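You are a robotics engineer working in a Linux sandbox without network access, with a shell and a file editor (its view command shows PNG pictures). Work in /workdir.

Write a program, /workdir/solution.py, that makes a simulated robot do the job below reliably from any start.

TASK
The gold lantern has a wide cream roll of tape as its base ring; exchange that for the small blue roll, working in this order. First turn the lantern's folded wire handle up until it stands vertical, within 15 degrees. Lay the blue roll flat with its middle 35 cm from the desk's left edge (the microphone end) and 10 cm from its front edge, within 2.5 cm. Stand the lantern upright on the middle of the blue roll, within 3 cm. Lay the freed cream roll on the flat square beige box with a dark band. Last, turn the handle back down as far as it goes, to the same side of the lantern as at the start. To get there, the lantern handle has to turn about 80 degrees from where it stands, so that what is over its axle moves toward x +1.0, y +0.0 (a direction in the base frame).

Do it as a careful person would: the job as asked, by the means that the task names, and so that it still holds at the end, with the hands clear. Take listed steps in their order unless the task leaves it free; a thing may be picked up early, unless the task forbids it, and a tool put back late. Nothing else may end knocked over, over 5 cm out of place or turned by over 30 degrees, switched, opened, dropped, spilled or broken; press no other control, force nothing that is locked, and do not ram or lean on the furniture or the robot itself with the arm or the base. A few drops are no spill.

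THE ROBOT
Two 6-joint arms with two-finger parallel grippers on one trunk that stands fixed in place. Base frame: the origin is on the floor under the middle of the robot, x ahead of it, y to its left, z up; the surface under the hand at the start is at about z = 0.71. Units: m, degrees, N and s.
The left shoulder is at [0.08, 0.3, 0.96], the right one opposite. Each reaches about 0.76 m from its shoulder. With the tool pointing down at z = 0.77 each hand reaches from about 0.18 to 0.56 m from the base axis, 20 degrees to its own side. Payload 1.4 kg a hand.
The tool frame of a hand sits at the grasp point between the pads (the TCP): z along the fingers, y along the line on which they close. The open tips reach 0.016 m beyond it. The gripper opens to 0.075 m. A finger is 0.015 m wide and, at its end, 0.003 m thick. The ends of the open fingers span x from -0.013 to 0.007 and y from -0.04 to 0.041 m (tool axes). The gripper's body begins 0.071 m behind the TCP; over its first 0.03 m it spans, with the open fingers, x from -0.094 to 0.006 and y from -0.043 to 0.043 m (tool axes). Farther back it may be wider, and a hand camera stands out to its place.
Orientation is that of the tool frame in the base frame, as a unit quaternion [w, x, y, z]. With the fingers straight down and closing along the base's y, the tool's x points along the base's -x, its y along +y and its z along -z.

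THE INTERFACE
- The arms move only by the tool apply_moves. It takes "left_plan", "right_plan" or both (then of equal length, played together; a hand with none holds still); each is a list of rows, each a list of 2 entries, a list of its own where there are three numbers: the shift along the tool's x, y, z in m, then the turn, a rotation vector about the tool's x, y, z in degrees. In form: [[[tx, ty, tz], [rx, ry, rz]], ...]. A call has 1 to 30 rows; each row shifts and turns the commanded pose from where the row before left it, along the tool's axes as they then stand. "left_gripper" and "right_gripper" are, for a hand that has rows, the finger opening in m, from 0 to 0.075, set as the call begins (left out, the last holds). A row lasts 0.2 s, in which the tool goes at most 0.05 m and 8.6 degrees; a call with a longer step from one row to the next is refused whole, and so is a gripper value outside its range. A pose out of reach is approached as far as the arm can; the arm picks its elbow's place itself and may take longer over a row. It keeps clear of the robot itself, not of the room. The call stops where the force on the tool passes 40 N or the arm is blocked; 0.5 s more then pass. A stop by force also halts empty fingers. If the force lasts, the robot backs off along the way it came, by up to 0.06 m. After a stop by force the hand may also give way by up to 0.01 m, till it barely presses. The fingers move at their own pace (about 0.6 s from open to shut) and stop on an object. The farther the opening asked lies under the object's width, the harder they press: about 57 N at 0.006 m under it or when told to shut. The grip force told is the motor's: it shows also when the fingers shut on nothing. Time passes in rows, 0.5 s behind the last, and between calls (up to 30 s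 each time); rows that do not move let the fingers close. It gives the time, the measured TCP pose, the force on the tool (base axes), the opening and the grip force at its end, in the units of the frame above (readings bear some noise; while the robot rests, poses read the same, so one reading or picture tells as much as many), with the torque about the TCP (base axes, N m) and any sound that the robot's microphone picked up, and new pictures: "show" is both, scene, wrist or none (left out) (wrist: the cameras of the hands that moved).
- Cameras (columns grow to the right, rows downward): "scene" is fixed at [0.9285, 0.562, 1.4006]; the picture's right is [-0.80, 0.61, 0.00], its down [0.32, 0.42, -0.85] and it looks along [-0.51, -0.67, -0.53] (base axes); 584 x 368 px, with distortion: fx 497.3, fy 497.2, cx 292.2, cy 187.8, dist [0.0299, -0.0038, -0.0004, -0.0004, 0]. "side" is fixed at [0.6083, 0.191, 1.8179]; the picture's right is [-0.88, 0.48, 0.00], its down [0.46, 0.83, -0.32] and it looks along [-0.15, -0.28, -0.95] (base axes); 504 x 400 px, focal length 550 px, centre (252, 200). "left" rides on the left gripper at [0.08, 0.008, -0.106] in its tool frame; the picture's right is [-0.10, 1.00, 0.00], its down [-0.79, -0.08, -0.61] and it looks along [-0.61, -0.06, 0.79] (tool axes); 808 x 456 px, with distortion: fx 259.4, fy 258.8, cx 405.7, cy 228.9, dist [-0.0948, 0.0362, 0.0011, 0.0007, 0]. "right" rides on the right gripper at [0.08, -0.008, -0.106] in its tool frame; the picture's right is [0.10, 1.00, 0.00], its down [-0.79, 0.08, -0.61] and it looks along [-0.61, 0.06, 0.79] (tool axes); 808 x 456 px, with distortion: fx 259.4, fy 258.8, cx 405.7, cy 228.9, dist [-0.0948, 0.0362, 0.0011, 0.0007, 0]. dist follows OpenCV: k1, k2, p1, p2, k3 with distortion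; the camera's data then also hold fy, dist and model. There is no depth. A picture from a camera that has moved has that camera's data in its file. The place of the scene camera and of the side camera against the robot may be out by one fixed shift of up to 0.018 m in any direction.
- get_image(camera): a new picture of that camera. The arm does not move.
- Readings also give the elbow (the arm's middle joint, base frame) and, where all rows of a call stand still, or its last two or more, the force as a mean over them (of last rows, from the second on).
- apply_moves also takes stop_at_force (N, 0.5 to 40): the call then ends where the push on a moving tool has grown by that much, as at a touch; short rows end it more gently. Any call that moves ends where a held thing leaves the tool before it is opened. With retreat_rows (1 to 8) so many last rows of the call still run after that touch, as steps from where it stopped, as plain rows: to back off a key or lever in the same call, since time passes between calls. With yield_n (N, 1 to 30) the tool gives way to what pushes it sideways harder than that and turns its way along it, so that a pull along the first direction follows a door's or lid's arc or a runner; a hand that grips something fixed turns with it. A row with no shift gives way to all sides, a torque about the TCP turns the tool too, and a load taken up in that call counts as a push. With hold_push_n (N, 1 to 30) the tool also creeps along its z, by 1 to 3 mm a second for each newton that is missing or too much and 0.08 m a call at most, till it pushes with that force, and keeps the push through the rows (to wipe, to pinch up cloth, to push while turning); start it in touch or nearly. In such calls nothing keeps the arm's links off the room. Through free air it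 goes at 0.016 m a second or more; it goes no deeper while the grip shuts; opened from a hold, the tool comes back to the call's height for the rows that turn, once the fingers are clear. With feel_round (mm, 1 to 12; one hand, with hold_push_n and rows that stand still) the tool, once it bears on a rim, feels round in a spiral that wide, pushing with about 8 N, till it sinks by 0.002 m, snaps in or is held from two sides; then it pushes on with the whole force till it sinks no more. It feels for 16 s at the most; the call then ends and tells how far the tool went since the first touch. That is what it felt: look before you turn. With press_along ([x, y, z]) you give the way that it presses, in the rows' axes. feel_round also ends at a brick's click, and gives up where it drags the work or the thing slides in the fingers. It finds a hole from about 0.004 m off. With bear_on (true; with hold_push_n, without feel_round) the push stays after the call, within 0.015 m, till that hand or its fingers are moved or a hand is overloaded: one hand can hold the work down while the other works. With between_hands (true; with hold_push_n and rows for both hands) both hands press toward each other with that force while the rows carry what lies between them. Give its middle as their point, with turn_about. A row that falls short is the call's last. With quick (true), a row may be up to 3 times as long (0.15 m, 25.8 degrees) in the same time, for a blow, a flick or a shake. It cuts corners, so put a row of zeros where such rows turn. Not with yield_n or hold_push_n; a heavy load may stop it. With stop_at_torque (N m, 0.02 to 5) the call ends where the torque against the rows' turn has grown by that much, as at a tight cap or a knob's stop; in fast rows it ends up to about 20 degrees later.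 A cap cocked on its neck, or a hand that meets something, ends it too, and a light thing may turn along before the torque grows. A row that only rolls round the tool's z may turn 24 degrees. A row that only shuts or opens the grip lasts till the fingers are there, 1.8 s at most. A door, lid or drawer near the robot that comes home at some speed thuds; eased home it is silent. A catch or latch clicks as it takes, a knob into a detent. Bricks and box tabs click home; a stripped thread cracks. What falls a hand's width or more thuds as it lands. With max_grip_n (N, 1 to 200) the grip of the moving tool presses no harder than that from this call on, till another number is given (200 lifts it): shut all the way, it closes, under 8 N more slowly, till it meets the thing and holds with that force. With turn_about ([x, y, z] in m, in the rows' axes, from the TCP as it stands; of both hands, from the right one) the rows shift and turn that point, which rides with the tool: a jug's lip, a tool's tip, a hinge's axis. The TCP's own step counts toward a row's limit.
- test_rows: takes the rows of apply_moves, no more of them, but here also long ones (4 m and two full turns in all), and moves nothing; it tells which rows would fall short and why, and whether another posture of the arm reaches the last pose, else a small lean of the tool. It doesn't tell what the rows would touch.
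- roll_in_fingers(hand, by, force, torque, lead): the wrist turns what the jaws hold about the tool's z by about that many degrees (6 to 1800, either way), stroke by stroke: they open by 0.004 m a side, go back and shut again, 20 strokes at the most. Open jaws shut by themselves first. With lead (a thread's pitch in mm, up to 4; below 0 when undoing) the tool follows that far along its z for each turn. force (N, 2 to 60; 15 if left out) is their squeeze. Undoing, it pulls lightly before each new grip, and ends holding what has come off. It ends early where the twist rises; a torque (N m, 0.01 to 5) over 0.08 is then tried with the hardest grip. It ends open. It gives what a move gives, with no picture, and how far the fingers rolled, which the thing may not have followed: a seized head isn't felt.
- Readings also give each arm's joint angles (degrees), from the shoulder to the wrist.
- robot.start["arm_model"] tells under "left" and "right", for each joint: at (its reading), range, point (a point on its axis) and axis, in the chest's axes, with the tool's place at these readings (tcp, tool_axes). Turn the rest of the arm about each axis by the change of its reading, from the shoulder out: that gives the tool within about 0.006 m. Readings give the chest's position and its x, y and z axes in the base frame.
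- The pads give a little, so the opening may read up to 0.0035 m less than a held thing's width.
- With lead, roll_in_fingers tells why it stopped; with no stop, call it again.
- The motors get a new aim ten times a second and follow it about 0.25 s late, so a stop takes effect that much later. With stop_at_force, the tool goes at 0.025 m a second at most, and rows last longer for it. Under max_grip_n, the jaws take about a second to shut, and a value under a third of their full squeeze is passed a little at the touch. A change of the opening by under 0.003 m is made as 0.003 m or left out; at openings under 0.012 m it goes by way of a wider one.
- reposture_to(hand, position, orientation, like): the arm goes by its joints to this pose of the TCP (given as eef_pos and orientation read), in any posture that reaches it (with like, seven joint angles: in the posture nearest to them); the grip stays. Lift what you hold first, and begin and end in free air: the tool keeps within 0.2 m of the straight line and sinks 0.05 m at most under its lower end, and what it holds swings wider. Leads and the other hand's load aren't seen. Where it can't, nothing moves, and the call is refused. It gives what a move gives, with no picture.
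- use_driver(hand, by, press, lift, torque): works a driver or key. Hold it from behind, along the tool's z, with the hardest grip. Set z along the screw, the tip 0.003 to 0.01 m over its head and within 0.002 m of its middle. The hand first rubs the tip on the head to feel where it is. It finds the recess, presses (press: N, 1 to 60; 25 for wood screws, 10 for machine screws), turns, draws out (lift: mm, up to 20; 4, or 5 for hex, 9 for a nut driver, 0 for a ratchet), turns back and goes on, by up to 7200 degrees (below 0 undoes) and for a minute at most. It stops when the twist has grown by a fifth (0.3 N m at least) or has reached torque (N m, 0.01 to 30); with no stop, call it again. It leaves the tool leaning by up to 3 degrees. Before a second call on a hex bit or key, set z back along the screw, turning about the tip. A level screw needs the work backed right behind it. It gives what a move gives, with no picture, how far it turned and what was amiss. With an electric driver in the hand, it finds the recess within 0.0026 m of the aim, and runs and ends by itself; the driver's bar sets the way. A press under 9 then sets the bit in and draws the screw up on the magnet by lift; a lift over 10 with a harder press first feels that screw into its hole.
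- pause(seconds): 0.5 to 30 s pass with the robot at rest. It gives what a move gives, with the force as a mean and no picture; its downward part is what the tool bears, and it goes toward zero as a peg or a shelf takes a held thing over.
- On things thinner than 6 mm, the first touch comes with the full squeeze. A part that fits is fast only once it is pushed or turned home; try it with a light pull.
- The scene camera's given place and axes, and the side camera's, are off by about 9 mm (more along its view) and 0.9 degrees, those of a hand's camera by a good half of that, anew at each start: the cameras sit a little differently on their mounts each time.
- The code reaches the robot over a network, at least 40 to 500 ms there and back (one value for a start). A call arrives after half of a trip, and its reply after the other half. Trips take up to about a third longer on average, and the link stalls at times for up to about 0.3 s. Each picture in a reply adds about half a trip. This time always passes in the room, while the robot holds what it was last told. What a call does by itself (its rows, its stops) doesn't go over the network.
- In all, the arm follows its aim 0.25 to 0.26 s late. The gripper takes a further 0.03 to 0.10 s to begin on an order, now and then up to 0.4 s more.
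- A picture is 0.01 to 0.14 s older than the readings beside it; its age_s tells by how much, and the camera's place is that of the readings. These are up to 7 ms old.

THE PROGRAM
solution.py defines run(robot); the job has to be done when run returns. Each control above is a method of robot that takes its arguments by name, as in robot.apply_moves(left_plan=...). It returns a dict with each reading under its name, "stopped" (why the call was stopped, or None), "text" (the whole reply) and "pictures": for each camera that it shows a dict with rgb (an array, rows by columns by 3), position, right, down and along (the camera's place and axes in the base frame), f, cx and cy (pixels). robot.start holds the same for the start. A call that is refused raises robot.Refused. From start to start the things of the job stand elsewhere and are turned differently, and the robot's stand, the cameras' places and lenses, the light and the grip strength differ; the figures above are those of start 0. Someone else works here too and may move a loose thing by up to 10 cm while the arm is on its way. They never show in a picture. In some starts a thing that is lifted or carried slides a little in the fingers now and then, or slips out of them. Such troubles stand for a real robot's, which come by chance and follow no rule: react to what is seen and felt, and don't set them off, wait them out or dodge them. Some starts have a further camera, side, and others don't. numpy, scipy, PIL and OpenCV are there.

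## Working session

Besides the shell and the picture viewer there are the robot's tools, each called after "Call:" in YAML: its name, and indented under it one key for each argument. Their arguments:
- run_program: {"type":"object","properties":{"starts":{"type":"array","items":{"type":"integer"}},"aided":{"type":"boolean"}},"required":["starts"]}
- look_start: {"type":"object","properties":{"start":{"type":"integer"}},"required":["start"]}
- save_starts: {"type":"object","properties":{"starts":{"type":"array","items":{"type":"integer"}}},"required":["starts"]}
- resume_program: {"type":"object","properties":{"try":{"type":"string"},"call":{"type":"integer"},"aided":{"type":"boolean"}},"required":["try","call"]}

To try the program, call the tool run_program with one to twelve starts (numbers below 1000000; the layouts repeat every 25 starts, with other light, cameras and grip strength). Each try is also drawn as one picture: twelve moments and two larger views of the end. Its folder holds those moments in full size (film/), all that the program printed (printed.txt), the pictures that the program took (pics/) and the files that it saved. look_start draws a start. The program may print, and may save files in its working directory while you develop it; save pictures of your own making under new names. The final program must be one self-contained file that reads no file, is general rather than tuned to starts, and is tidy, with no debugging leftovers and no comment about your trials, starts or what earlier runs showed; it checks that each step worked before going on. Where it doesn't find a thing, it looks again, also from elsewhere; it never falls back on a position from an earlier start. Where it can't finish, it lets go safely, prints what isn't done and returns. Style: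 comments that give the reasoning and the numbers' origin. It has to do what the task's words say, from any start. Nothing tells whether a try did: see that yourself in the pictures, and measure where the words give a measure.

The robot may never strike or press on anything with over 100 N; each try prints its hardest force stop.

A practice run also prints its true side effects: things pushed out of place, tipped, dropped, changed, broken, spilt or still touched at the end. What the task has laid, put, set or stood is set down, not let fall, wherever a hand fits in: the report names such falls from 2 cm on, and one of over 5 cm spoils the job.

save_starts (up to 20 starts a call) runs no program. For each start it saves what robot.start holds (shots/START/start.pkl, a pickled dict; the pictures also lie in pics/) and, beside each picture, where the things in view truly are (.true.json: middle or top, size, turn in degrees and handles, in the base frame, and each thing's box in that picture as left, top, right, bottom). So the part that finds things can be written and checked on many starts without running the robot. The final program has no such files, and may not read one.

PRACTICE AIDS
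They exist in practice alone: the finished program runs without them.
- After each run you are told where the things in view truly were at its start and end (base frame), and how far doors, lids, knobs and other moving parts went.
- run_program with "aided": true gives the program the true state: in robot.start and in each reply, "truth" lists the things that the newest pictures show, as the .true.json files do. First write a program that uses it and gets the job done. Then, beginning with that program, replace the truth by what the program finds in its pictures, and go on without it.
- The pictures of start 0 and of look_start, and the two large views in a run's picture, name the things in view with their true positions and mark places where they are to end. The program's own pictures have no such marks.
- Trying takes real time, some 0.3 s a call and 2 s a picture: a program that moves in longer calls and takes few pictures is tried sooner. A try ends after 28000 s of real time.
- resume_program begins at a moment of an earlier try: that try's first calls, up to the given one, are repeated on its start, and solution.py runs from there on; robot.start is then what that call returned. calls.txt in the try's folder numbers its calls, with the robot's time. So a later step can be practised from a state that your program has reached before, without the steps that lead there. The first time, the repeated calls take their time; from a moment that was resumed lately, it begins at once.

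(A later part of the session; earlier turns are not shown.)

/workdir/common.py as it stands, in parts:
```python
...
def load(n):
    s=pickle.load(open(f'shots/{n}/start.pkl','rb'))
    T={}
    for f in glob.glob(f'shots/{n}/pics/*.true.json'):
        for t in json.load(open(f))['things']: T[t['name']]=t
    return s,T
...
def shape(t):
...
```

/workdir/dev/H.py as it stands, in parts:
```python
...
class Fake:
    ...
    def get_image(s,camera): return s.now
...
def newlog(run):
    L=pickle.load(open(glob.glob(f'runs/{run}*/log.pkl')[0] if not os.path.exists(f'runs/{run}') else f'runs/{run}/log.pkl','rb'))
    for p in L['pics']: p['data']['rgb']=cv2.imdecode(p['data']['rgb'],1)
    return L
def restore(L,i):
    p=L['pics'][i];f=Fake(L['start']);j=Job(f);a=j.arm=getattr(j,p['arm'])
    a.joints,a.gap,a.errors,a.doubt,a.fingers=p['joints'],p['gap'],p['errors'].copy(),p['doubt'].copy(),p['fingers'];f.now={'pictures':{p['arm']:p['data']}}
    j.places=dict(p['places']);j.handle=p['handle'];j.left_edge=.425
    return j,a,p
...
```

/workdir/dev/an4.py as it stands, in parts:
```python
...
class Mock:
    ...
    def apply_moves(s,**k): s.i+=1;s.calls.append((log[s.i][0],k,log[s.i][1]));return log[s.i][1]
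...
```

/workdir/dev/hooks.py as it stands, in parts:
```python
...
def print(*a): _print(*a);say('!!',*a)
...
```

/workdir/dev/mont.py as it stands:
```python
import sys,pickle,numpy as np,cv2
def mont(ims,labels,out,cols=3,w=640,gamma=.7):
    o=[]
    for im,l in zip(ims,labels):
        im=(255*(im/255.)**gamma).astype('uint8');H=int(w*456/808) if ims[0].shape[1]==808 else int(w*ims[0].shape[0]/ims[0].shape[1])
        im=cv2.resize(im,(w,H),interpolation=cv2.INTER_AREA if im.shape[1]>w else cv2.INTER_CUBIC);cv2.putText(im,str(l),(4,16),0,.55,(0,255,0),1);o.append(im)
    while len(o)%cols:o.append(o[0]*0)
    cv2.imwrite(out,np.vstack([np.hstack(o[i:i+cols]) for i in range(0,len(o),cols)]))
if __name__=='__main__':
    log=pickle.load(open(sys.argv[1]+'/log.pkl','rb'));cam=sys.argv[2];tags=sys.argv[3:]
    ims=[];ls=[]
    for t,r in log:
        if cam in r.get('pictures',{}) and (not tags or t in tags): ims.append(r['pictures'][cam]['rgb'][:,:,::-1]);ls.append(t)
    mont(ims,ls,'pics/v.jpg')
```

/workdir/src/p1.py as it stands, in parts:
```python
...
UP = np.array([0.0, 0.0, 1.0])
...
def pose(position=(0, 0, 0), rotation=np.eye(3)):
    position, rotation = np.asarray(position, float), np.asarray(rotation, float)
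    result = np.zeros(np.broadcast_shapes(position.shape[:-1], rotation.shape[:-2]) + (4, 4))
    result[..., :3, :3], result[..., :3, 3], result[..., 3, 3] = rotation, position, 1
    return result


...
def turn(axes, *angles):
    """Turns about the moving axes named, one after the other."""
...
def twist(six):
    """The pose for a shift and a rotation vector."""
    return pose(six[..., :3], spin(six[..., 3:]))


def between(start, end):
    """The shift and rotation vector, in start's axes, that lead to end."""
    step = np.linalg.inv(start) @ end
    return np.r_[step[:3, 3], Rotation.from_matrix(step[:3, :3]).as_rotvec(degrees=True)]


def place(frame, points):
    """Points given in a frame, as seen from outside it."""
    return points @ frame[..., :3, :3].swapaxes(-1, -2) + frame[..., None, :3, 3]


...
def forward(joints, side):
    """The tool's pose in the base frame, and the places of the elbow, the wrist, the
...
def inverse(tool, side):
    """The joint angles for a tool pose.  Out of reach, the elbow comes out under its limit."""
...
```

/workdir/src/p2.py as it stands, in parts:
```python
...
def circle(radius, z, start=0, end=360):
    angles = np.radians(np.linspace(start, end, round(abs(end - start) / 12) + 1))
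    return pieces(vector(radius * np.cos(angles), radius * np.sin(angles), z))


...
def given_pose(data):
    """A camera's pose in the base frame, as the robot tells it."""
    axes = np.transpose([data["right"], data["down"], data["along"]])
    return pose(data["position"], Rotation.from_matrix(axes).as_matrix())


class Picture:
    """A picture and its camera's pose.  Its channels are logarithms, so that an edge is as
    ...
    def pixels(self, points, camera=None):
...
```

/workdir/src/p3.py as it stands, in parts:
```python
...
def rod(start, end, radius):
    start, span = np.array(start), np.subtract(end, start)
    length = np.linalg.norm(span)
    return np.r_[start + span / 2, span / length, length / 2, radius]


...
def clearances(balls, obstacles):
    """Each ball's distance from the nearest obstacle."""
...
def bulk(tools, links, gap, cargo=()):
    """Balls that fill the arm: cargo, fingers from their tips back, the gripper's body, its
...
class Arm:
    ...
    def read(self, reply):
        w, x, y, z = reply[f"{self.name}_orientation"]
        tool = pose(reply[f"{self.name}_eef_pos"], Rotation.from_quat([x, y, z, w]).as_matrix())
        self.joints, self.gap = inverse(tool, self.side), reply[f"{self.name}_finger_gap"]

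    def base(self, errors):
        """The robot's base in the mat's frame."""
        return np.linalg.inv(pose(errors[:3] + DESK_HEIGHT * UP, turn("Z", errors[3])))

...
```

View /workdir/runs/030_start40/film.png

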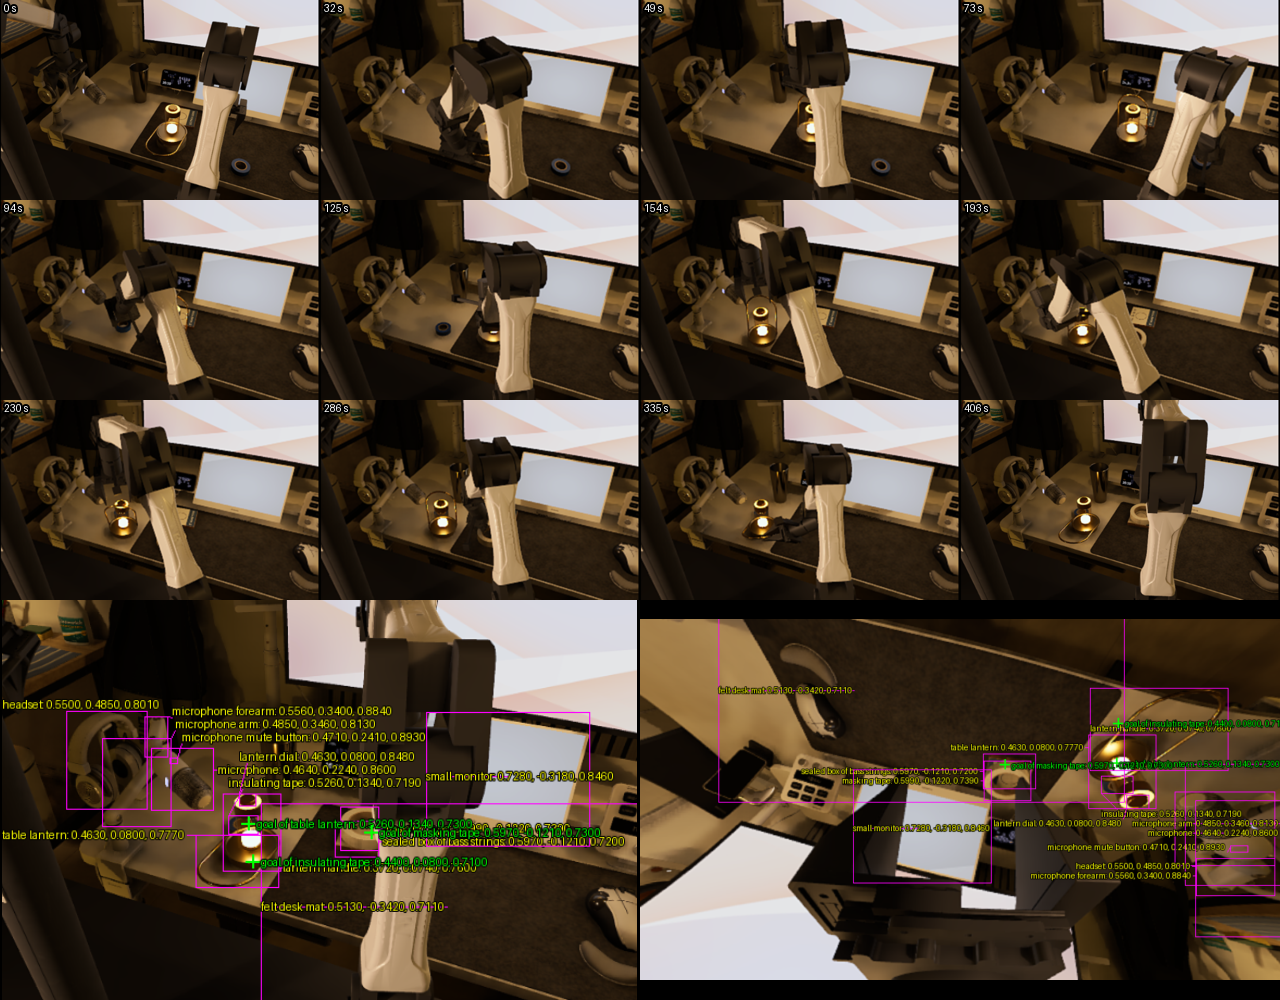

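```bash
cd /workdir/dev && cat > blk.py <<'E'
from H import *
L=pickle.load(open('runs/030_start40/log.pkl','rb'))
for m in L['moves']:
    if 68<=m[5]<=90: print(m[5],m[4],'w',m[3],'aim',m[1].round(1),'q',m[2].round(1),'d',(m[2]-m[1]).round(1),'dist',round(np.linalg.norm(between(forward(m[1],-1)[0],forward(m[2],-1)[0])[:3])*1e3),np.round(np.linalg.norm(between(forward(m[1],-1)[0],forward(m[2],-1)[0])[3:]),1))
print('largest aim-measured distances in other runs')
for d in sorted(glob.glob('runs/0[123]*/log.pkl'))[-40:]:
    L=pickle.load(open(d,'rb'))
    if not isinstance(L,dict): continue
    b=np.array([[np.linalg.norm(x[:3])*1e3,np.linalg.norm(x[3:]),abs(m[2]-m[1]).max()] for m in L['moves'] for x in [between(forward(m[1],-1)[0],forward(m[2],-1)[0])]])
    print(d.split('/')[1],b.max(0).round(1),sum(not m[4] for m in L['moves']))
E
python3 blk.py; grep -h "blocked\|out of reach\|commanded" ../runs/*/log.txt | cut -c1-260 | sed 's/!! [0-9]* //' | sort | uniq -c | sort -rn | head -20; grep -l "blocked" ../runs/*/log.txt
```

```text
69 True w 0.0 aim [ 30.9  10.2 150.3 -55.7  31.8 104.6] q [ 31.7  10.6 151.2 -55.7  32.5 105.7] d [0.8 0.5 0.9 0.  0.7 1.1] dist 9 1.0
71 True w 4.5 aim [ 31.3   4.1 146.9 -55.1  32.6 105.8] q [ 31.6   6.9 149.2 -50.8  32.2 105.6] d [ 0.3  2.8  2.3  4.3 -0.4 -0.2] dist 55 9.5
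72 True w 4.5 aim [ 31.6   4.4 149.  -55.8  32.9 106.3] q [ 31.9   6.7 150.4 -50.6  32.8 106. ] d [ 0.3  2.4  1.3  5.2 -0.2 -0.3] dist 48 9.1
73 True w 4.5 aim [ 47.6  21.2 125.4 -51.7  25.2 102.7] q [ 48.1  22.6 128.  -46.8  25.7 103.1] d [0.4 1.4 2.6 4.9 0.5 0.4] dist 53 8.7
75 True w 4.5 aim [ 53.4  25.6 118.6 -44.7  40.  110.7] q [ 53.5  27.1 120.9 -39.8  39.4 110.5] d [ 0.1  1.5  2.2  4.9 -0.6 -0.2] dist 51 8.9
76 True w 4.5 aim [ 53.4  25.3 120.9 -46.5  39.6 109.9] q [ 53.8  27.  121.8 -40.1  39.6 110.4] d [ 0.4  1.7  0.9  6.3 -0.1  0.5] dist 47 8.6
78 True w 4.5 aim [ 53.3  25.9 121.5 -47.7  39.6 109.9] q [ 53.6  27.2 122.6 -41.5  39.5 110.2] d [ 0.3  1.3  1.1  6.2 -0.1  0.3] dist 44 8.4
79 False w 4.5 aim [ 53.6  26.2 119.  -44.3  40.1 111.3] q [ 53.7  28.1 123.  -41.1  39.3 110.5] d [ 0.1  1.9  3.9  3.3 -0.8 -0.8] dist 61 9.7
82 True w 0.0 aim [ 59.7  17.9 130.7 -34.5  44.9 114.2] q [ 59.5  18.8 133.4 -32.5  44.8 114. ] d [-0.2  0.9  2.7  2.  -0.1 -0.2] dist 36 5.7
83 True w 0.0 aim [50.9 34.5 59.5 64.7  3.7 22.7] q [51.2 37.1 62.6 66.5  4.4 22.1] d [ 0.3  2.5  3.1  1.9  0.7 -0.7] dist 41 7.6
85 True w 0.0 aim [ 31.6  41.2  60.4  58.9 -47.1 -62.5] q [ 32.2  43.4  63.   62.  -43.  -63.9] d [ 0.6  2.2  2.5  3.1  4.1 -1.4] dist 44 8.0
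87 True w 0.0 aim [ 34.5  38.5  69.   48.2 -47.3 -57.9] q [ 34.4  42.7  69.8  53.3 -43.7 -60.6] d [-0.   4.2  0.8  5.1  3.5 -2.7] dist 54 9.1
88 True w 0.0 aim [ 34.6  37.   69.2  45.5 -48.4 -56.7] q [ 34.7  41.2  70.   51.2 -44.7 -59.8] d [ 0.1  4.2  0.8  5.7  3.7 -3.2] dist 56 9.4
89 True w 0.0 aim [ 34.4  36.4  69.3  44.2 -49.  -55.9] q [ 34.7  40.7  70.3  49.8 -45.7 -59.2] d [ 0.2  4.4  1.1  5.6  3.3 -3.3] dist 59 9.4
largest aim-measured distances in other runs
014_start12 [38.6  7.1  5.6] 0
014_start14 [51.8  8.6  6.1] 0
014_start16 [42.6  7.5  5.9] 0
014_start18 [49.5  7.7  5.2] 0
014_start19 [52.6  8.2  5.9] 1
014_start20 [56.4  9.6  6.2] 0
014_start9 [59.8  9.9  6.6] 0
015_start0 [60.4 10.   6.4] 0
015_start10 [42.1  7.1  5.4] 0
015_start14 [40.9  6.6  5.5] 0
015_start22 [61.3 10.1  6.2] 0
015_start23 [55.9  8.7  5.5] 0
015_start24 [50.6  8.1  5.2] 0
016_start28 [34.   6.2  5.3] 0
016_start30 [43.   7.5  5.8] 0
016_start32 [48.   7.4  5.9] 0
016_start33 [24.6  2.8  3.6] 0
016_start36 [45.8  7.4  4.7] 0
016_start38 [56.   9.9  6.8] 0
016_start40 [55.2  8.4  5.1] 0
016_start42 [53.7  8.3  6.2] 0
017_start25 [57.9  9.6  6.6] 0
017_start26 [62.8  9.9  4.8] 0
017_start27 [55.6  9.8  6.2] 0
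017_start58 [82.5 10.5  4.6] 0
018_start26 [62.2 10.5  7. ] 0
018_start29 [62.1 10.   5.5] 0
018_start31 [60.7 10.1  6.1] 0
018_start58 [84.9 11.4  6.2] 0
019_start34 [62.1 10.5  6.9] 0
019_start35 [56.7  9.5  6.5] 0
022_start211 [46.2  7.6  5.2] 0
024_start223 [52.   7.9  5. ] 0
024_start228 [36.2  6.2  5.7] 0
030_start211 [37.3  6.5  5.7] 0
030_start223 [55.6  9.4  6.1] 0
030_start228 [34.7  6.4  5.4] 0
030_start32 [46.   7.7  5.6] 0
030_start40 [98.2 16.4 12.9] 1
030_start8 [83.7 10.7  8. ] 0
      1   stopped in row 2 (right hand): the arm was blocked; the commanded pose is now the measured one []
      1   stopped in row 13 (right hand): the held thing left the tool; the commanded pose is now the measured one []
      1   stopped in row 12 (right hand): the arm was blocked (hand on something outside); the commanded pose is now the measured one []
      1   stopped in row 11 (left hand): the held thing left the tool; the commanded pose is now the measured one []
../runs/010_start8/log.txt
../runs/030_start40/log.txt
```

```bash
cd /workdir/dev && cat > micclear.py <<'E'
from H import *
import sys
mic=rod([.085,-.277+.43,.128],[.185,-.095+.43,.183],.033)
for run in sys.argv[1:]:
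    L=newlog(run)
    for m in L['moves']:
        i=min((k for k,p in enumerate(L['pics']) if p['call']>=m[5] and p['arm']==m[0]),default=None)
        if i is None: continue
        i=min([k for k,p in enumerate(L['pics']) if k>i and p['arm']==m[0]][:1]+[len(L['pics'])-1])
        j,a,p=restore(L,i)
        if p['arm']!=m[0]: continue
        q=np.vstack([m[7],m[2]]);fl,links=forward(q+a.errors[4:10],a.side);B=a.base(a.errors);tools=B@fl@twist(a.errors[10:])@a.fingers
        gap=m[6] if m[6] or m[3] else .06
        c=clearances(bulk(tools,place(B,links),gap),[mic])
        k,b=np.unravel_index(c.argmin(),c.shape)
        if c.min()<.025: print(run,m[5],'grip',m[6],'clear',round(c.min()*1e3),'ball',b,'at',k,'/',len(q),'tcp',(tools[k,:3,3]*1e3).round(),'z',tools[k,:3,2].round(2),'y',tools[k,:3,1].round(2))
E
python3 micclear.py 030_start32 030_start223 030_start228; cat ../runs/030_start32/log.txt | grep -n "END"
```

```text
030_start32 54 grip 0 clear 24 ball 15 at 1 / 2 tcp [98. 69. 42.] z [ 0.49  0.42 -0.76] y [-0.64  0.77  0.01]
030_start32 55 grip 0 clear 24 ball 15 at 1 / 2 tcp [99. 71. 41.] z [ 0.49  0.43 -0.76] y [-0.64  0.77  0.02]
030_start32 60 grip 0 clear 24 ball 15 at 1 / 2 tcp [101.  73.  24.] z [ 0.5   0.44 -0.75] y [-0.64  0.77  0.02]
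030_start223 46 grip 0 clear 23 ball 15 at 5 / 6 tcp [96. 73. 42.] z [ 0.42  0.48 -0.77] y [-0.76  0.65 -0.01]
030_start223 47 grip 0 clear 21 ball 15 at 1 / 2 tcp [99. 76. 41.] z [ 0.43  0.49 -0.76] y [-0.76  0.65 -0.01]
030_start223 48 grip 0 clear 23 ball 15 at 0 / 2 tcp [97. 73. 37.] z [ 0.42  0.48 -0.77] y [-0.76  0.65 -0.01]
030_start223 49 grip 0 clear 24 ball 15 at 0 / 2 tcp [97. 73. 32.] z [ 0.42  0.48 -0.77] y [-0.76  0.65 -0.01]
158:END bl[101 75 0] cr[217 -255 17] bo[214 -257 3] la[101 72 19] yaw20 h79.4 left_edge 0.42100000000000004 calls 140 pics 30 cpu 27
```

```bash
cd /workdir && sed -n 58,64p runs/030_start32/calls.txt; grep -l "held thing left" runs/*/log.txt; grep -h -B3 -A12 "held thing left" runs/0{1,2,3}*/log.txt | cut -c1-170 | head -50; python3 - <<'E'
import pickle
L=pickle.load(open('runs/030_start32/log.pkl','rb'))
print(L['start']['pictures'].keys())
for t in L['start']['truth']:
    if 'micro' in t['name']: print(t)
print([ 'microphone' in p['T'] for p in L['pics']][:3])
E
cat > solution.py <<'E'
import numpy as np,cv2
from scipy.spatial.transform import Rotation
def run(robot):
    r=robot.start
    for k in range(8):
        for c in ("scene","side","left","right"):
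            try:
                g=robot.get_image(camera=c)
                cv2.imwrite(f"m{k}_{c}.png",g["pictures"][c]["rgb"][:,:,::-1])
            except Exception as e: continue
            T={t["name"]:t for t in g.get("truth") or []}
        print(k,r["right_eef_pos"],[T.get(n,{}).get("now") for n in("microphone","microphone arm","microphone forearm")])
        w,x,y,z=r["right_orientation"];R=Rotation.from_quat([x,y,z,w]).as_matrix()
        r=robot.apply_moves(right_plan=[[list(R.T@[0,0,.01]),[0,0,0]]])
    print(r["text"])
    print(robot.test_rows(right_plan=[[[0,0,0.001],[0,0,0]]])["text"])
E
```

```text
58 111.1 s apply_moves
59 112.2 s apply_moves
60 113.3 s apply_moves
61 115.1 s apply_moves
62 117.4 s apply_moves
63 121.3 s apply_moves
64 121.5 s get_image
runs/011_start4/log.txt
runs/014_start19/log.txt
  grip 0 gap 0.0048 bl[94 73 0] cr[108 -128 3] bo[242 -392 3] la[109 -128 28] yaw0 h0.9
  move [105 -130 227] miss [1] 
  route to [101 68 227] room [20 20 34] dev [0] cpu 0.0
  !! 107 stopped in row 11 (left hand): the held thing left the tool; the commanded pose is now the measured one []
  !! heard: thud
  grip 0.045 gap 0.0447 bl[97 82 0] cr[108 -128 3] bo[242 -392 3] la[-134 115 -737]t102 yaw90 h-68.3
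= [  0.005   0.    -35.      0.     60.    -90.   ] bl[97 82 0] cr[108 -128 3] bo[242 -392 3] la[-134 115 -737]t102 yaw90 h-68.3
>find lantern #110 t171.1
  route to [-21 -53 287] room [6 6 53] dev [69] cpu 1.7
  pic26 l mat 97 jump[-5 -3 5][ 0.2 -0.  -0.3] tcp[-20 -53 267] q[-51.  27.  73.  59. -20. -66.]
  spot lantern False 0.26 sup 0.72 
  route to [-11 -29 292] room [49 49 60] dev [0] cpu 0.0
  pic27 l mat 121 jump[7 1 -3][-0.  -0.5  0.3] tcp[-25 -23 273] q[-49.  28.  69.  62. -16. -30.]
  spot lantern False 0.23 sup 0.69 
  route to [-14 -53 293] room [57 57 57] dev [0] cpu 0.0
  pic28 l mat 83 jump[0 -1 3][-0.1 -0.  -0.2] tcp[-17 -48 271] q[-48.  19.  86.  51. -17. -93.]
--
  grip 0 gap 0.0185 bl[100 73 0] cr[111 -124 4] bo[243 -310 3] la[105 73 19] yaw19 h2.3
  move [107 -78 51] miss [7 1] 
  route to [239 -264 48] room [43 43 49] dev [0] cpu 0.0
  !! 101 stopped in row 13 (right hand): the held thing left the tool; the commanded pose is now the measured one []
  grip 0.048 gap 0.0485 bl[100 73 0] cr[159 -190 3] bo[243 -310 3] la[105 73 19] yaw19 h2.3
= [ 0.03 35.    0.    0.    0.    0.  ] bl[100 73 0] cr[159 -190 3] bo[243 -310 3] la[105 73 19] yaw19 h2.3
>find cream 0.003 #103 t190.0
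  route to [98 -216 189] room [42 42 116] dev [0] cpu 0.0
  pic22 r mat 74 jump[-1 0 -1][ 0.  -0.2 -0.1] tcp[97 -217 190] q[13. 24. 94. 48.  4. 19.]
  spot cream True 0.88 sup 0.43 [158 -190 3] err[-1 0 0]
>move_roll cream 0.02 #105 t191.8
  fingers 12 0.72 [7 -4 -10] [-0.1  0.   0.2]
  route to [154 -143 92] room [117 50 50] dev [0] cpu 0.0
  pic23 r mat 59 jump[0 -1 1][0.1 0.  0.2] tcp[154 -145 92] q[ 23.  34. 107.   6.  13.  25.]
  spot cream True 0.83 sup 0.51 [158 -189 3] err[-1 1 0]
  move [154 -142 57] miss [1 1 2 2 2] 
dict_keys(['scene', 'right', 'left', 'side'])
{'name': 'microphone mute button', 'centre': [0.421, 0.241, 0.893], 'handles': [[0.421, 0.24, 0.895]], 'moves': 'slides', 'axis': [0.09, 0.21, -0.97], 'now': -0.0, 'shut_open': [0.0, 0.002]}
{'name': 'microphone', 'centre': [0.414, 0.224, 0.86], 'moves': 'turns', 'axis': [-0.92, 0.4, 0.0], 'pivot': [0.465, 0.317, 0.888], 'now': -0.0, 'shut_open': [-10.0, 45.0]}
{'name': 'microphone arm', 'centre': [0.435, 0.346, 0.813], 'handles': [[0.432, 0.345, 0.812]], 'moves': 'turns', 'axis': [0.0, 0.0, 1.0], 'pivot': [0.325, 0.332, 0.8], 'now': 0.0, 'shut_open': [-50.0, 15.0]}
{'name': 'microphone forearm', 'centre': [0.506, 0.34, 0.884], 'moves': 'turns', 'axis': [0.0, 0.0, 1.0], 'pivot': [0.54, 0.359, 0.825], 'now': -0.0, 'shut_open': [-40.0, 60.0]}
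[True, True, True]
```

Call:
resume_program:
  try: "030_start32"
  call: 61
  aided: true

```text
start 32: the program ran to its end; ended at 135 s after 41 calls; force stops 0; side effects: none; picture: runs/031_start32/film.png
truly, at the start (base frame, m): lantern handle middle [0.308, -0.12, 0.787], turned to 80.0 degrees (shut -80.0, open 80.0); insulating tape middle [0.353, -0.251, 0.722], turned -34.0 degrees; desk left side top [0.42, 0.12, 0.71], turned -90.0 degrees; table lantern middle [0.4, -0.12, 0.805], turned -90.0 degrees; masking tape middle [0.4, -0.12, 0.725], turned -90.0 degrees; sealed box of bass strings middle [0.506, -0.249, 0.72], turned 0.0 degrees; microphone mute button middle [0.421, 0.241, 0.893], slid to -0.0 (shut 0.0, open 0.002); microphone middle [0.414, 0.224, 0.86], turned to -0.0 degrees (shut -10.0, open 45.0); microphone arm middle [0.435, 0.346, 0.813], turned to 0.0 degrees (shut -50.0, open 15.0); lantern dial middle [0.4, -0.12, 0.876], turned to 120.0 degrees (shut 0.0, open 180.0); felt desk mat middle [0.463, -0.342, 0.711], turned -90.0 degrees; microphone forearm middle [0.506, 0.34, 0.884], turned to -0.0 degrees (shut -40.0, open 60.0); small monitor middle [0.678, -0.318, 0.846], turned to -0.0 degrees (shut 0.0, open 20.0); headset middle [0.5, 0.485, 0.801], turned -90.0 degrees; thumb ball middle [0.497, -0.569, 0.74], turned to -0.0 degrees (shut 0.0, open 360.0); palm pad middle [0.379, -0.59, 0.72]
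truly, at the end (base frame, m): lantern handle middle [0.402, -0.119, 0.864], turned to -1.2 degrees (shut -80.0, open 80.0); insulating tape middle [0.394, 0.083, 0.719], turned -2.0 degrees; desk left side top [0.42, 0.12, 0.71], turned -90.0 degrees; table lantern middle [0.4, -0.119, 0.805], turned -91.0 degrees; masking tape middle [0.4, -0.12, 0.725], turned -90.0 degrees; sealed box of bass strings middle [0.506, -0.249, 0.72], turned 0.0 degrees; microphone middle [0.414, 0.224, 0.86], turned to -0.0 degrees (shut -10.0, open 45.0); microphone mute button middle [0.421, 0.241, 0.893], slid to -0.0 (shut 0.0, open 0.002); lantern dial middle [0.4, -0.119, 0.876], turned to 120.0 degrees (shut 0.0, open 180.0); steel tumbler middle [0.611, 0.106, 0.796], turned -90.0 degrees; microphone forearm middle [0.506, 0.34, 0.884], turned to -0.0 degrees (shut -40.0, open 60.0); microphone arm middle [0.435, 0.346, 0.813], turned to 0.0 degrees (shut -50.0, open 15.0); brown phone middle [0.657, -0.059, 0.828], turned 1.0 degrees; headset middle [0.5, 0.485, 0.801], turned -90.0 degrees; felt desk mat middle [0.463, -0.342, 0.711], turned -90.0 degrees
truly, parts that move: lantern handle turns from -80 (shut) to 80 (open) degrees: 80 at the start, -1.2 to 80 on the way, -1.2 at the end; microphone mute button slides from 0 (shut) to 2 (open) mm: -0 at the start, -0 to -0 on the way, -0 at the end; microphone turns from -10 (shut) to 45 (open) degrees: -0 at the start, -0 to -0 on the way, -0 at the end; microphone arm turns from -50 (shut) to 15 (open) degrees: 0 at the start, 0 to 0 on the way, 0 at the end; lantern dial turns from 0 (shut) to 180 (open) degrees: 120 at the start, 120 to 120 on the way, 120 at the end; microphone forearm turns from -40 (shut) to 60 (open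) degrees: -0 at the start, -0 to -0 on the way, -0 at the end; small monitor turns from 0 (shut) to 20 (open) degrees: -0 at the start, -0 to -0 on the way, -0 at the end; thumb ball turns from 0 (shut) to 360 (open) degrees: -0 at the start, -0 to -0 on the way, -0 at the end
0 [0.3936, 0.0791, 0.7236] [-0.0, 0.0, -0.0]
1 [0.3933, 0.0796, 0.7246] [-0.0, 0.0, -0.0]
2 [0.391, 0.0766, 0.7306] [-0.0, 0.0, -0.0]
3 [0.3905, 0.0763, 0.7409] [-0.0, 0.0, -0.0]
4 [0.3913, 0.0754, 0.7508] [-0.0, 0.0, -0.0]
5 [0.3897, 0.0753, 0.7603] [-0.0, 0.0, -0.0]
6 [0.3895, 0.0741, 0.7683] [-0.0, 0.0, -0.0]
7 [0.3883, 0.0734, 0.7785] [-0.0, 0.0, -0.0]
time_s: 134.6
left_eef_pos: [0.2976, 0.4222, 1.0524]
left_orientation: [0.172, 0.002, 0.985, 0.007]
left_wrist_force: [-0.2, -0.2, 0.0]
left_ft_torque: [-0.03, 0.05, 0.0]
left_finger_gap: 0.075
left_grip_force: 0.0
left_joint angles: [-28.3, -6.9, 0.0, 94.1, 74.9, 81.5, -27.1]
left_elbow: [0.0502, 0.2941, 1.222]
right_eef_pos: [0.3883, 0.0714, 0.787]
right_orientation: [0.298, -0.318, 0.894, 0.106]
right_wrist_force: [0.7, -0.5, -2.2]
right_ft_torque: [0.02, -0.05, -0.04]
right_finger_gap: 0.0748
right_grip_force: 0.0
right_joint angles: [49.9, 40.1, 0.0, 101.9, 1.7, 96.4, 8.6]
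right_elbow: [0.182, -0.1551, 1.1621]
right joints allow a turn about the tool's z of: [110.0, -130.0]
chest position: [-0.0, -0.0001, 0.96]
chest axes: [[1.0, 0.0, 0.0], [0.0, 1.0, 0.0], [0.0, 0.0, 1.0]]
every row is in reach
```

```bash
cd /workdir/runs/031_start32 && python3 - <<'E'
import cv2,numpy as np
def g(f): 
    i=cv2.imread(f);return (255*(i/255.)**.55).astype('uint8')
a=[g(f'm{k}_{c}.png') for k in(0,7) for c in('scene','side')]
H=400
a=[cv2.resize(i,(int(i.shape[1]*H/i.shape[0]),H)) for i in a]
b=[cv2.resize(g(f'm{k}_left.png'),(709,400)) for k in (0,7)]
cv2.imwrite('/workdir/dev/mic32.png',np.vstack([np.hstack(a[:2]+b[:1]),np.hstack(a[2:]+b[1:])]))
E
```

```text
(no output)
```

View /workdir/dev/mic32.png

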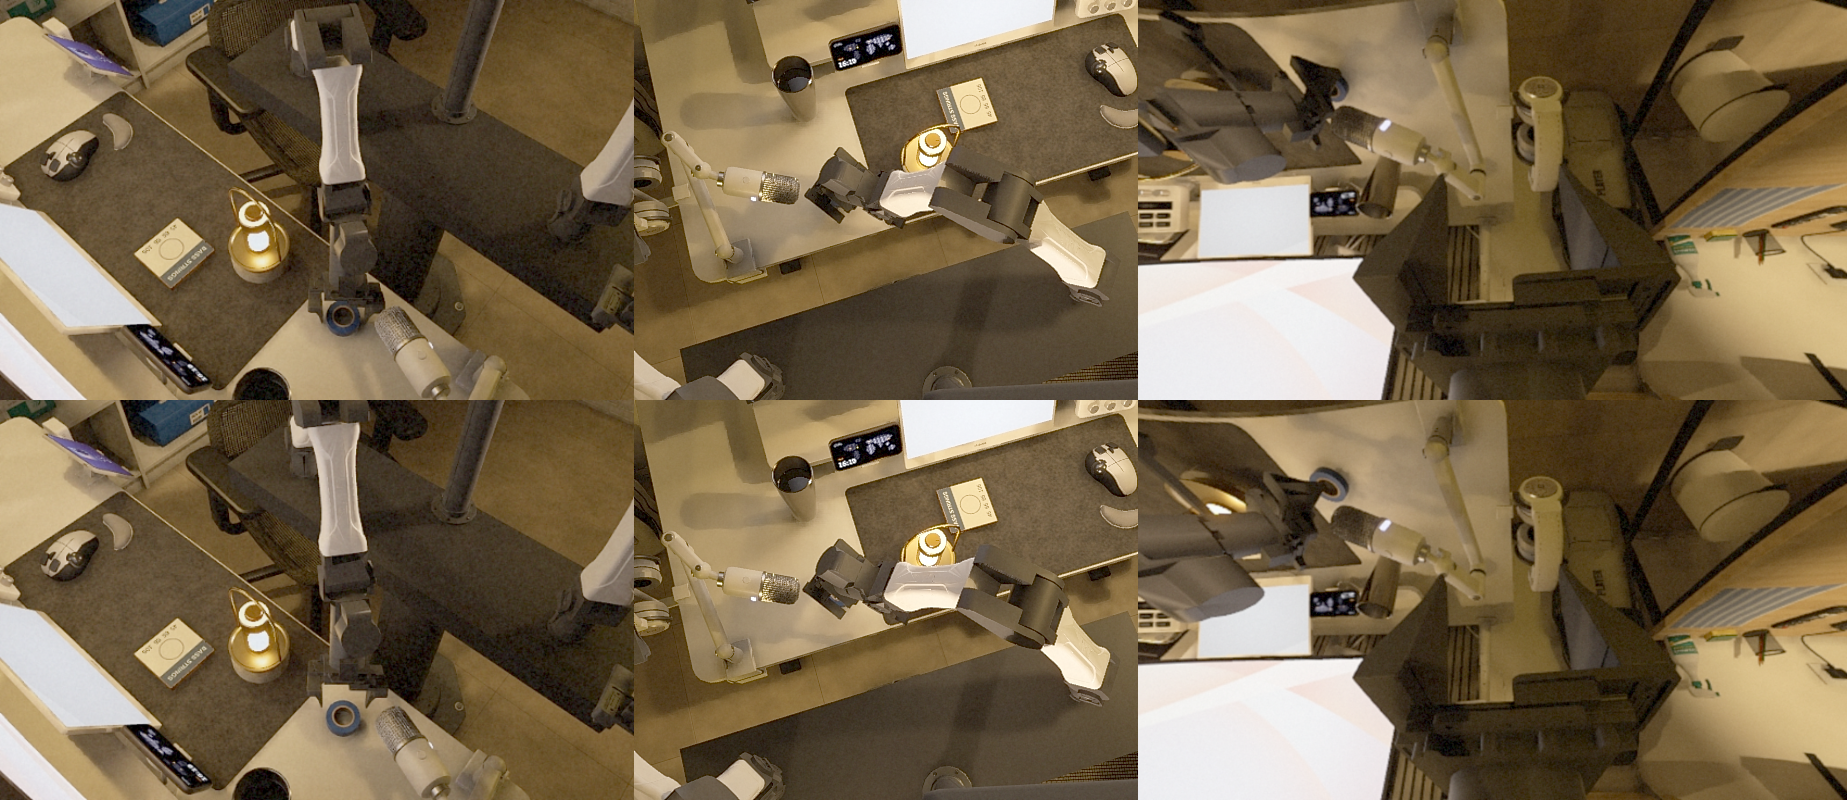

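```bash
cd /workdir/dev && cat > overlay.py <<'E'
from H import *
import json
L=newlog('030_start32');j,a,p=restore(L,13)
m=[m for m in L['moves'] if m[5]==62][0]
S=L['start'];M=L['M'];toB=pose([M[0],M[1],.71],turn('Z',M[2]))
mic=rod([.085,-.277+.43,.128],[.185,-.095+.43,.183],.033)
out=[]
for k,pos in((7,[0.3883,0.0734,0.7785]),):
    t=pose(pos,Rotation.from_quat([-.318,.894,.106,.298]).as_matrix());a.joints=inverse(t,-1)
    tool=toB@a.tool;fl,links=forward(a.joints+a.errors[4:10],-1)
    balls=bulk(tool,place(toB@a.base(a.errors),links),.075)
    print(clearances(bulk(a.tool,place(a.base(a.errors),links),.075),[mic]).round(3))
    for c in('scene','side'):
        d=S['pictures'][c];pic=Picture(d,given_pose(d));im=cv2.imread(f'runs/031_start32/m{k}_{c}.png');K=7
        im=cv2.resize((255*(im/255.)**.45).astype('uint8'),None,fx=K,fy=K,interpolation=cv2.INTER_CUBIC);raw=im.copy()
        # shift by the blue roll's known place
        u=pic.pixels(balls[:,:3]);r=balls[:,3]*pic.focal[0]/((balls[:,:3]-pic.camera[:3,3])@pic.camera[:3,2])
        for x,rr in list(zip(u,r))[:20]: cv2.circle(im,tuple(((x+.5)*K).astype(int)),int(rr*K),(0,255,0),1)
        ax=mic[3:6];e1=np.cross(ax,UP);e1/=np.linalg.norm(e1);e2=np.cross(ax,e1);an=np.linspace(0,6.3,40)[:,None]
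        for s in(-1,0,1):
            P=place(toB,mic[:3]+s*mic[6]*ax+.033*(np.cos(an)*e1+np.sin(an)*e2));cv2.polylines(im,[((pic.pixels(P)+.5)*K).astype('i4')],1,(0,0,255))
        P=circle(.031,.729)[:,0]+[.394,.083,0];cv2.polylines(im,[((pic.pixels(P)+.5)*K).astype('i4')],1,(255,255,0))
        cx,cy=((pic.pixels(np.array([[.39,.12,.84]]))[0])*K).astype(int)
        out.append(np.hstack([x[max(cy-330,0):cy+270,cx-400:cx+400][:560] for x in(raw,im)]))
cv2.imwrite('dev/ov.png',np.vstack([o[:min(len(x) for x in out)] for o in out]))
E
python3 overlay.py
```

```text
[0.06  0.105 0.055 0.099 0.057 0.099 0.064 0.107 0.043 0.089 0.101 0.072 0.084 0.049 0.074 0.034 0.081 0.114 0.141 0.178 0.363 0.3   0.237 0.169 0.1   0.093]
```

View /workdir/dev/ov.png

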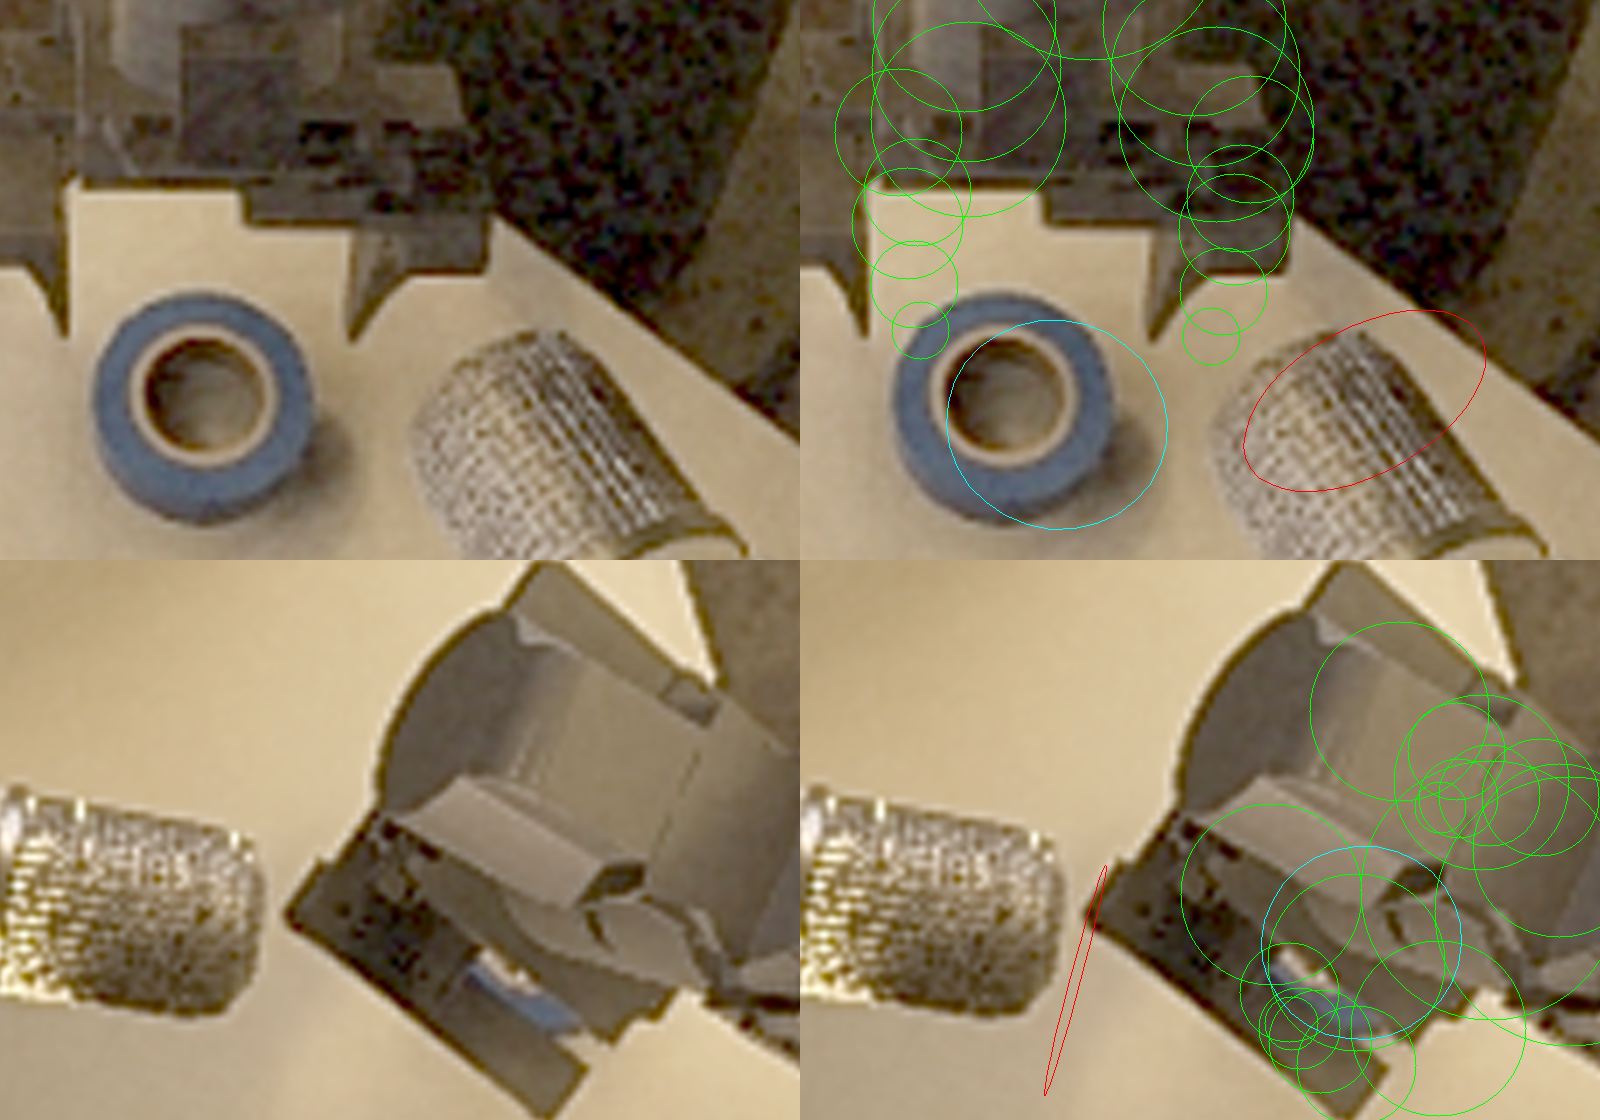

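```bash
cd /workdir && python3 - <<'E'
import re,glob,numpy as np
rows=[]
for f in sorted(glob.glob('runs/*/log.txt')):
    if int(f[5:8])<14: continue
    L=open(f).read().split('\n')
    for i,l in enumerate(L):
        m=re.match(r'\s+lantern \[(-?\d+) (-?\d+) (-?\d+)\] err\[(-?\d+) (-?\d+) (-?\d+)\] tilt (\S+).*true t(\d+)',l)
        if m and any('>find lantern' in x for x in L[i-5:i]) and not any('>swing' in x or '>move_l' in x for x in L[i-4:i]):
            x,y,z,ex,ey,ez,t,tt=map(float,m.groups());rows.append((x,y,z,ez,z-ez,t,tt,f[5:-8]))
R=np.array([r[:7] for r in rows])
for name,sel in(('on blue',(abs(R[:,4]-19)<2)&(R[:,6]<2)&(R[:,1]>20)),('on cream',(abs(R[:,4]-28)<2)&(R[:,6]<2)),('on desk',(R[:,4]<5)&(R[:,4]>-3)&(R[:,6]<2))):
    print(name,sel.sum(),np.percentile(R[sel,2],[0,2,10,50,90,98,100]),'tilt max',R[sel,5].max())
print([r for r in rows if r[6]>=2])
E
grep -n "blue_has_moved\|move_lantern\|stands_on" src/p4.py dev/hooks.py
```

```text
on blue 111 [12.  14.2 16.  18.  23.  25.8 27. ] tilt max 1.4
on cream 125 [18.   19.48 23.   26.   30.   32.52 35.  ] tilt max 1.3
on desk 13 [-2.   -1.28  1.2   4.   12.4  16.04 17.  ] tilt max 4.5
[(42.0, 6.0, 9.0, 6.0, 3.0, 1.1, 3.0, '017_start25'), (106.0, -33.0, 16.0, 1.0, 15.0, 17.4, 18.0, '018_start26'), (102.0, 21.0, 17.0, 5.0, 12.0, 11.4, 11.0, '018_start31')]
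src/p4.py:459:    def move_lantern(self, roll):
src/p4.py:501:    def stands_on(self, roll, within):
src/p4.py:505:    def blue_has_moved(self):
src/p4.py:512:            there = self.stands_on("blue", 0.016)
src/p4.py:515:            if self.blue_has_moved():
src/p4.py:516:                if not self.stands_on("cream", 0.03):
src/p4.py:517:                    self.move_lantern("cream")      # out of the roll's way
src/p4.py:522:                self.move_lantern("blue")
src/p4.py:545:            if self.stands_on("blue", 0.025):
dev/hooks.py:85:for n in('survey','swing_handle','move_roll','move_lantern','go_home'):
dev/hooks.py:100:    _lb=Job.lay_blue;_bm=Job.blue_has_moved
dev/hooks.py:108:    Job.lay_blue=_l;Job.blue_has_moved=_b
```

```bash
cd /workdir && python3 - <<'E'
import re,glob,numpy as np
for f in sorted(glob.glob('runs/*/log.txt')):
    if int(f[5:8])<14: continue
    L=open(f).read().split('\n');o=[];d=[];inl=False
    for i,l in enumerate(L):
        if l.startswith('>'): inl=l.startswith('>move_lantern')
        m=re.match(r'\s+lantern \[(-?\d+) (-?\d+) (-?\d+)\] err\[(-?\d+) (-?\d+) (-?\d+)\] tilt (\S+).*true t(\d+)',l)
        if m and any('>find lantern' in x for x in L[i-5:i]) and not any('>swing' in x or '>move_l' in x for x in L[i-4:i]):
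            x,y,z,ex,ey,ez,t,tt=map(float,m.groups());o.append(f"{z-ez:.0f}{L[i-1].split()[1]}{ez:+.0f}")
        m=re.match(r'\s+down \[(.*?)\] goal \[(\d+)\].*la\[-?\d+ -?\d+ (-?\d+)\]',l)
        if m and inl: d.append((int(m[1].split()[-1])-int(m[2]),int(m[3])))
    print(f[5:-8],' '.join(o),d)
E
```

```text
014_start11 28r-4 28r+0 28r-3 19r+2 19r+7 19r+2 []
014_start12 28r+2 28r+0 28r+4 19r+5 19r-1 19r-1 []
014_start14 28r-3 28r-5 28r+1 19r+4 19r+1 19r-1 []
014_start16 28r+0 28r+1 28r+2 19r-1 19r-2 19r-2 []
014_start18 28r-3 28r-5 28r+3 19r+0 19r-2 19r-2 []
014_start19 28r-4 29r-5 28r+3 19r-3 19r-5 19r-2 []
014_start20 28r+1 28r-1 28r+0 19r+0 19r-2 19r-2 []
014_start9 28r-4 28r-3 28r-4 20r+1 19r-1 19r-2 []
015_start0 28r-1 28r-3 28r-3 19r+3 19r-1 19r-2 [(5, 19)]
015_start10 28r-4 28r-2 28r+2 19r-4 19r-3 19r-2 [(2, 19)]
015_start14 28r-4 28r-5 28r+4 19r+1 19r+0 19r-2 [(7, 19)]
015_start22 28r-5 28r-5 28r-2 19r+1 19r-1 19r-2 [(6, 19)]
015_start23 28r-4 28r-5 28r+2 19r-1 19r-3 19r-3 [(3, 19)]
015_start24 28r-4 28r-4 28r+5 19r+2 19r-1 19r-1 [(6, 19)]
016_start28 28r-3 28r-1 28r+4 19r+2 19r+3 19r+1 [(4, 19)]
016_start30 28r+3 28r+7 28r+7 19r+8 19r+8 19r+4 [(6, 19)]
016_start32 28r-3 28r+2 28r+2 19r+2 19r+5 19r+1 [(-1, 19)]
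016_start33 28r-3 28r-10 []
016_start36 28r-1 28r-3 28r+2 19r+0 19r+3 19r-1 [(7, 19)]
016_start38 28r+2 28r-2 28r-4 19r+0 19r-3 19r-1 [(5, 19)]
016_start40 28r-3 28r-6 28r+1 19r+6 19r-3 19r-2 [(7, 20)]
016_start42 28r-3 28r-2 28r+0 19r+0 19r-2 19r-3 [(2, 20)]
017_start25 28r+1 28r+0 28r+2 3r+6 19r+5 19r-2 19r-2 [(9, 19)]
017_start26 28r-1 28r-2 28r-1 []
017_start27 28r-4 28r-3 28r-2 3r+0 19r+2 19r+0 19r+0 [(3, 19)]
017_start58 28r-4 28r-9 28r-3 []
018_start26 28r+0 28r-2 28r-4 15r+1 19r+4 19r+1 19r-1 [(1, 19)]
018_start29 28r+0 28r+0 28r+4 3r+1 19r+2 19r-1 19r-2 [(7, 26)]
018_start31 28r+2 28r-1 28r+3 12r+5 19r+1 19r-3 19r-1 [(4, 20)]
018_start58 28r-5 28r-8 28r-3 3r+10 19r-2 19l-5 19l-1 [(11, 20)]
019_start34 28r+0 28r-2 28r-4 0r+10 28r-3 28r-3 19r+1 19r-1 19r-2 [(-15, 1), (1, 28), (4, 19)]
019_start35 28r-4 28r-5 28r-1 0r+17 0r-2 28r-2 19r-3 19r-3 19r-2 [(-15, 0), (-4, 28), (0, 19)]
022_start211 28r+0 28r-5 28r-1 19r+0 19r+0 19r-2 [(6, 19)]
024_start223 28r-3 28r-5 28r+1 19r-1 19r-3 19r-3 [(6, 21)]
024_start228 28r+0 28r-2 28r+0 19r-2 19r-2 19r-1 [(0, 19)]
030_start211 28r-1 28r-2 28r+1 19r-1 19r+1 19r+0 [(6, 19)]
030_start223 28r-2 28r-3 28r-3 19r-1 19r-4 19r-2 [(3, 19)]
030_start228 28r+0 28r-1 28r+4 19r-2 19r+2 19r-2 [(6, 19)]
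030_start32 28r-3 28r+0 28r+2 19r+6 19r+5 19r+0 [(5, 19)]
030_start40 28r-4 28r-6 28r-1 0r+5 0r+3 0r+2 0r+1 0r+7 0r+8 0r+3 [(2, 20), (-15, 0)]
030_start8 28r-4 28r-10 28r-4 19r-4 19l-7 19l-2 [(13, 30)]
```

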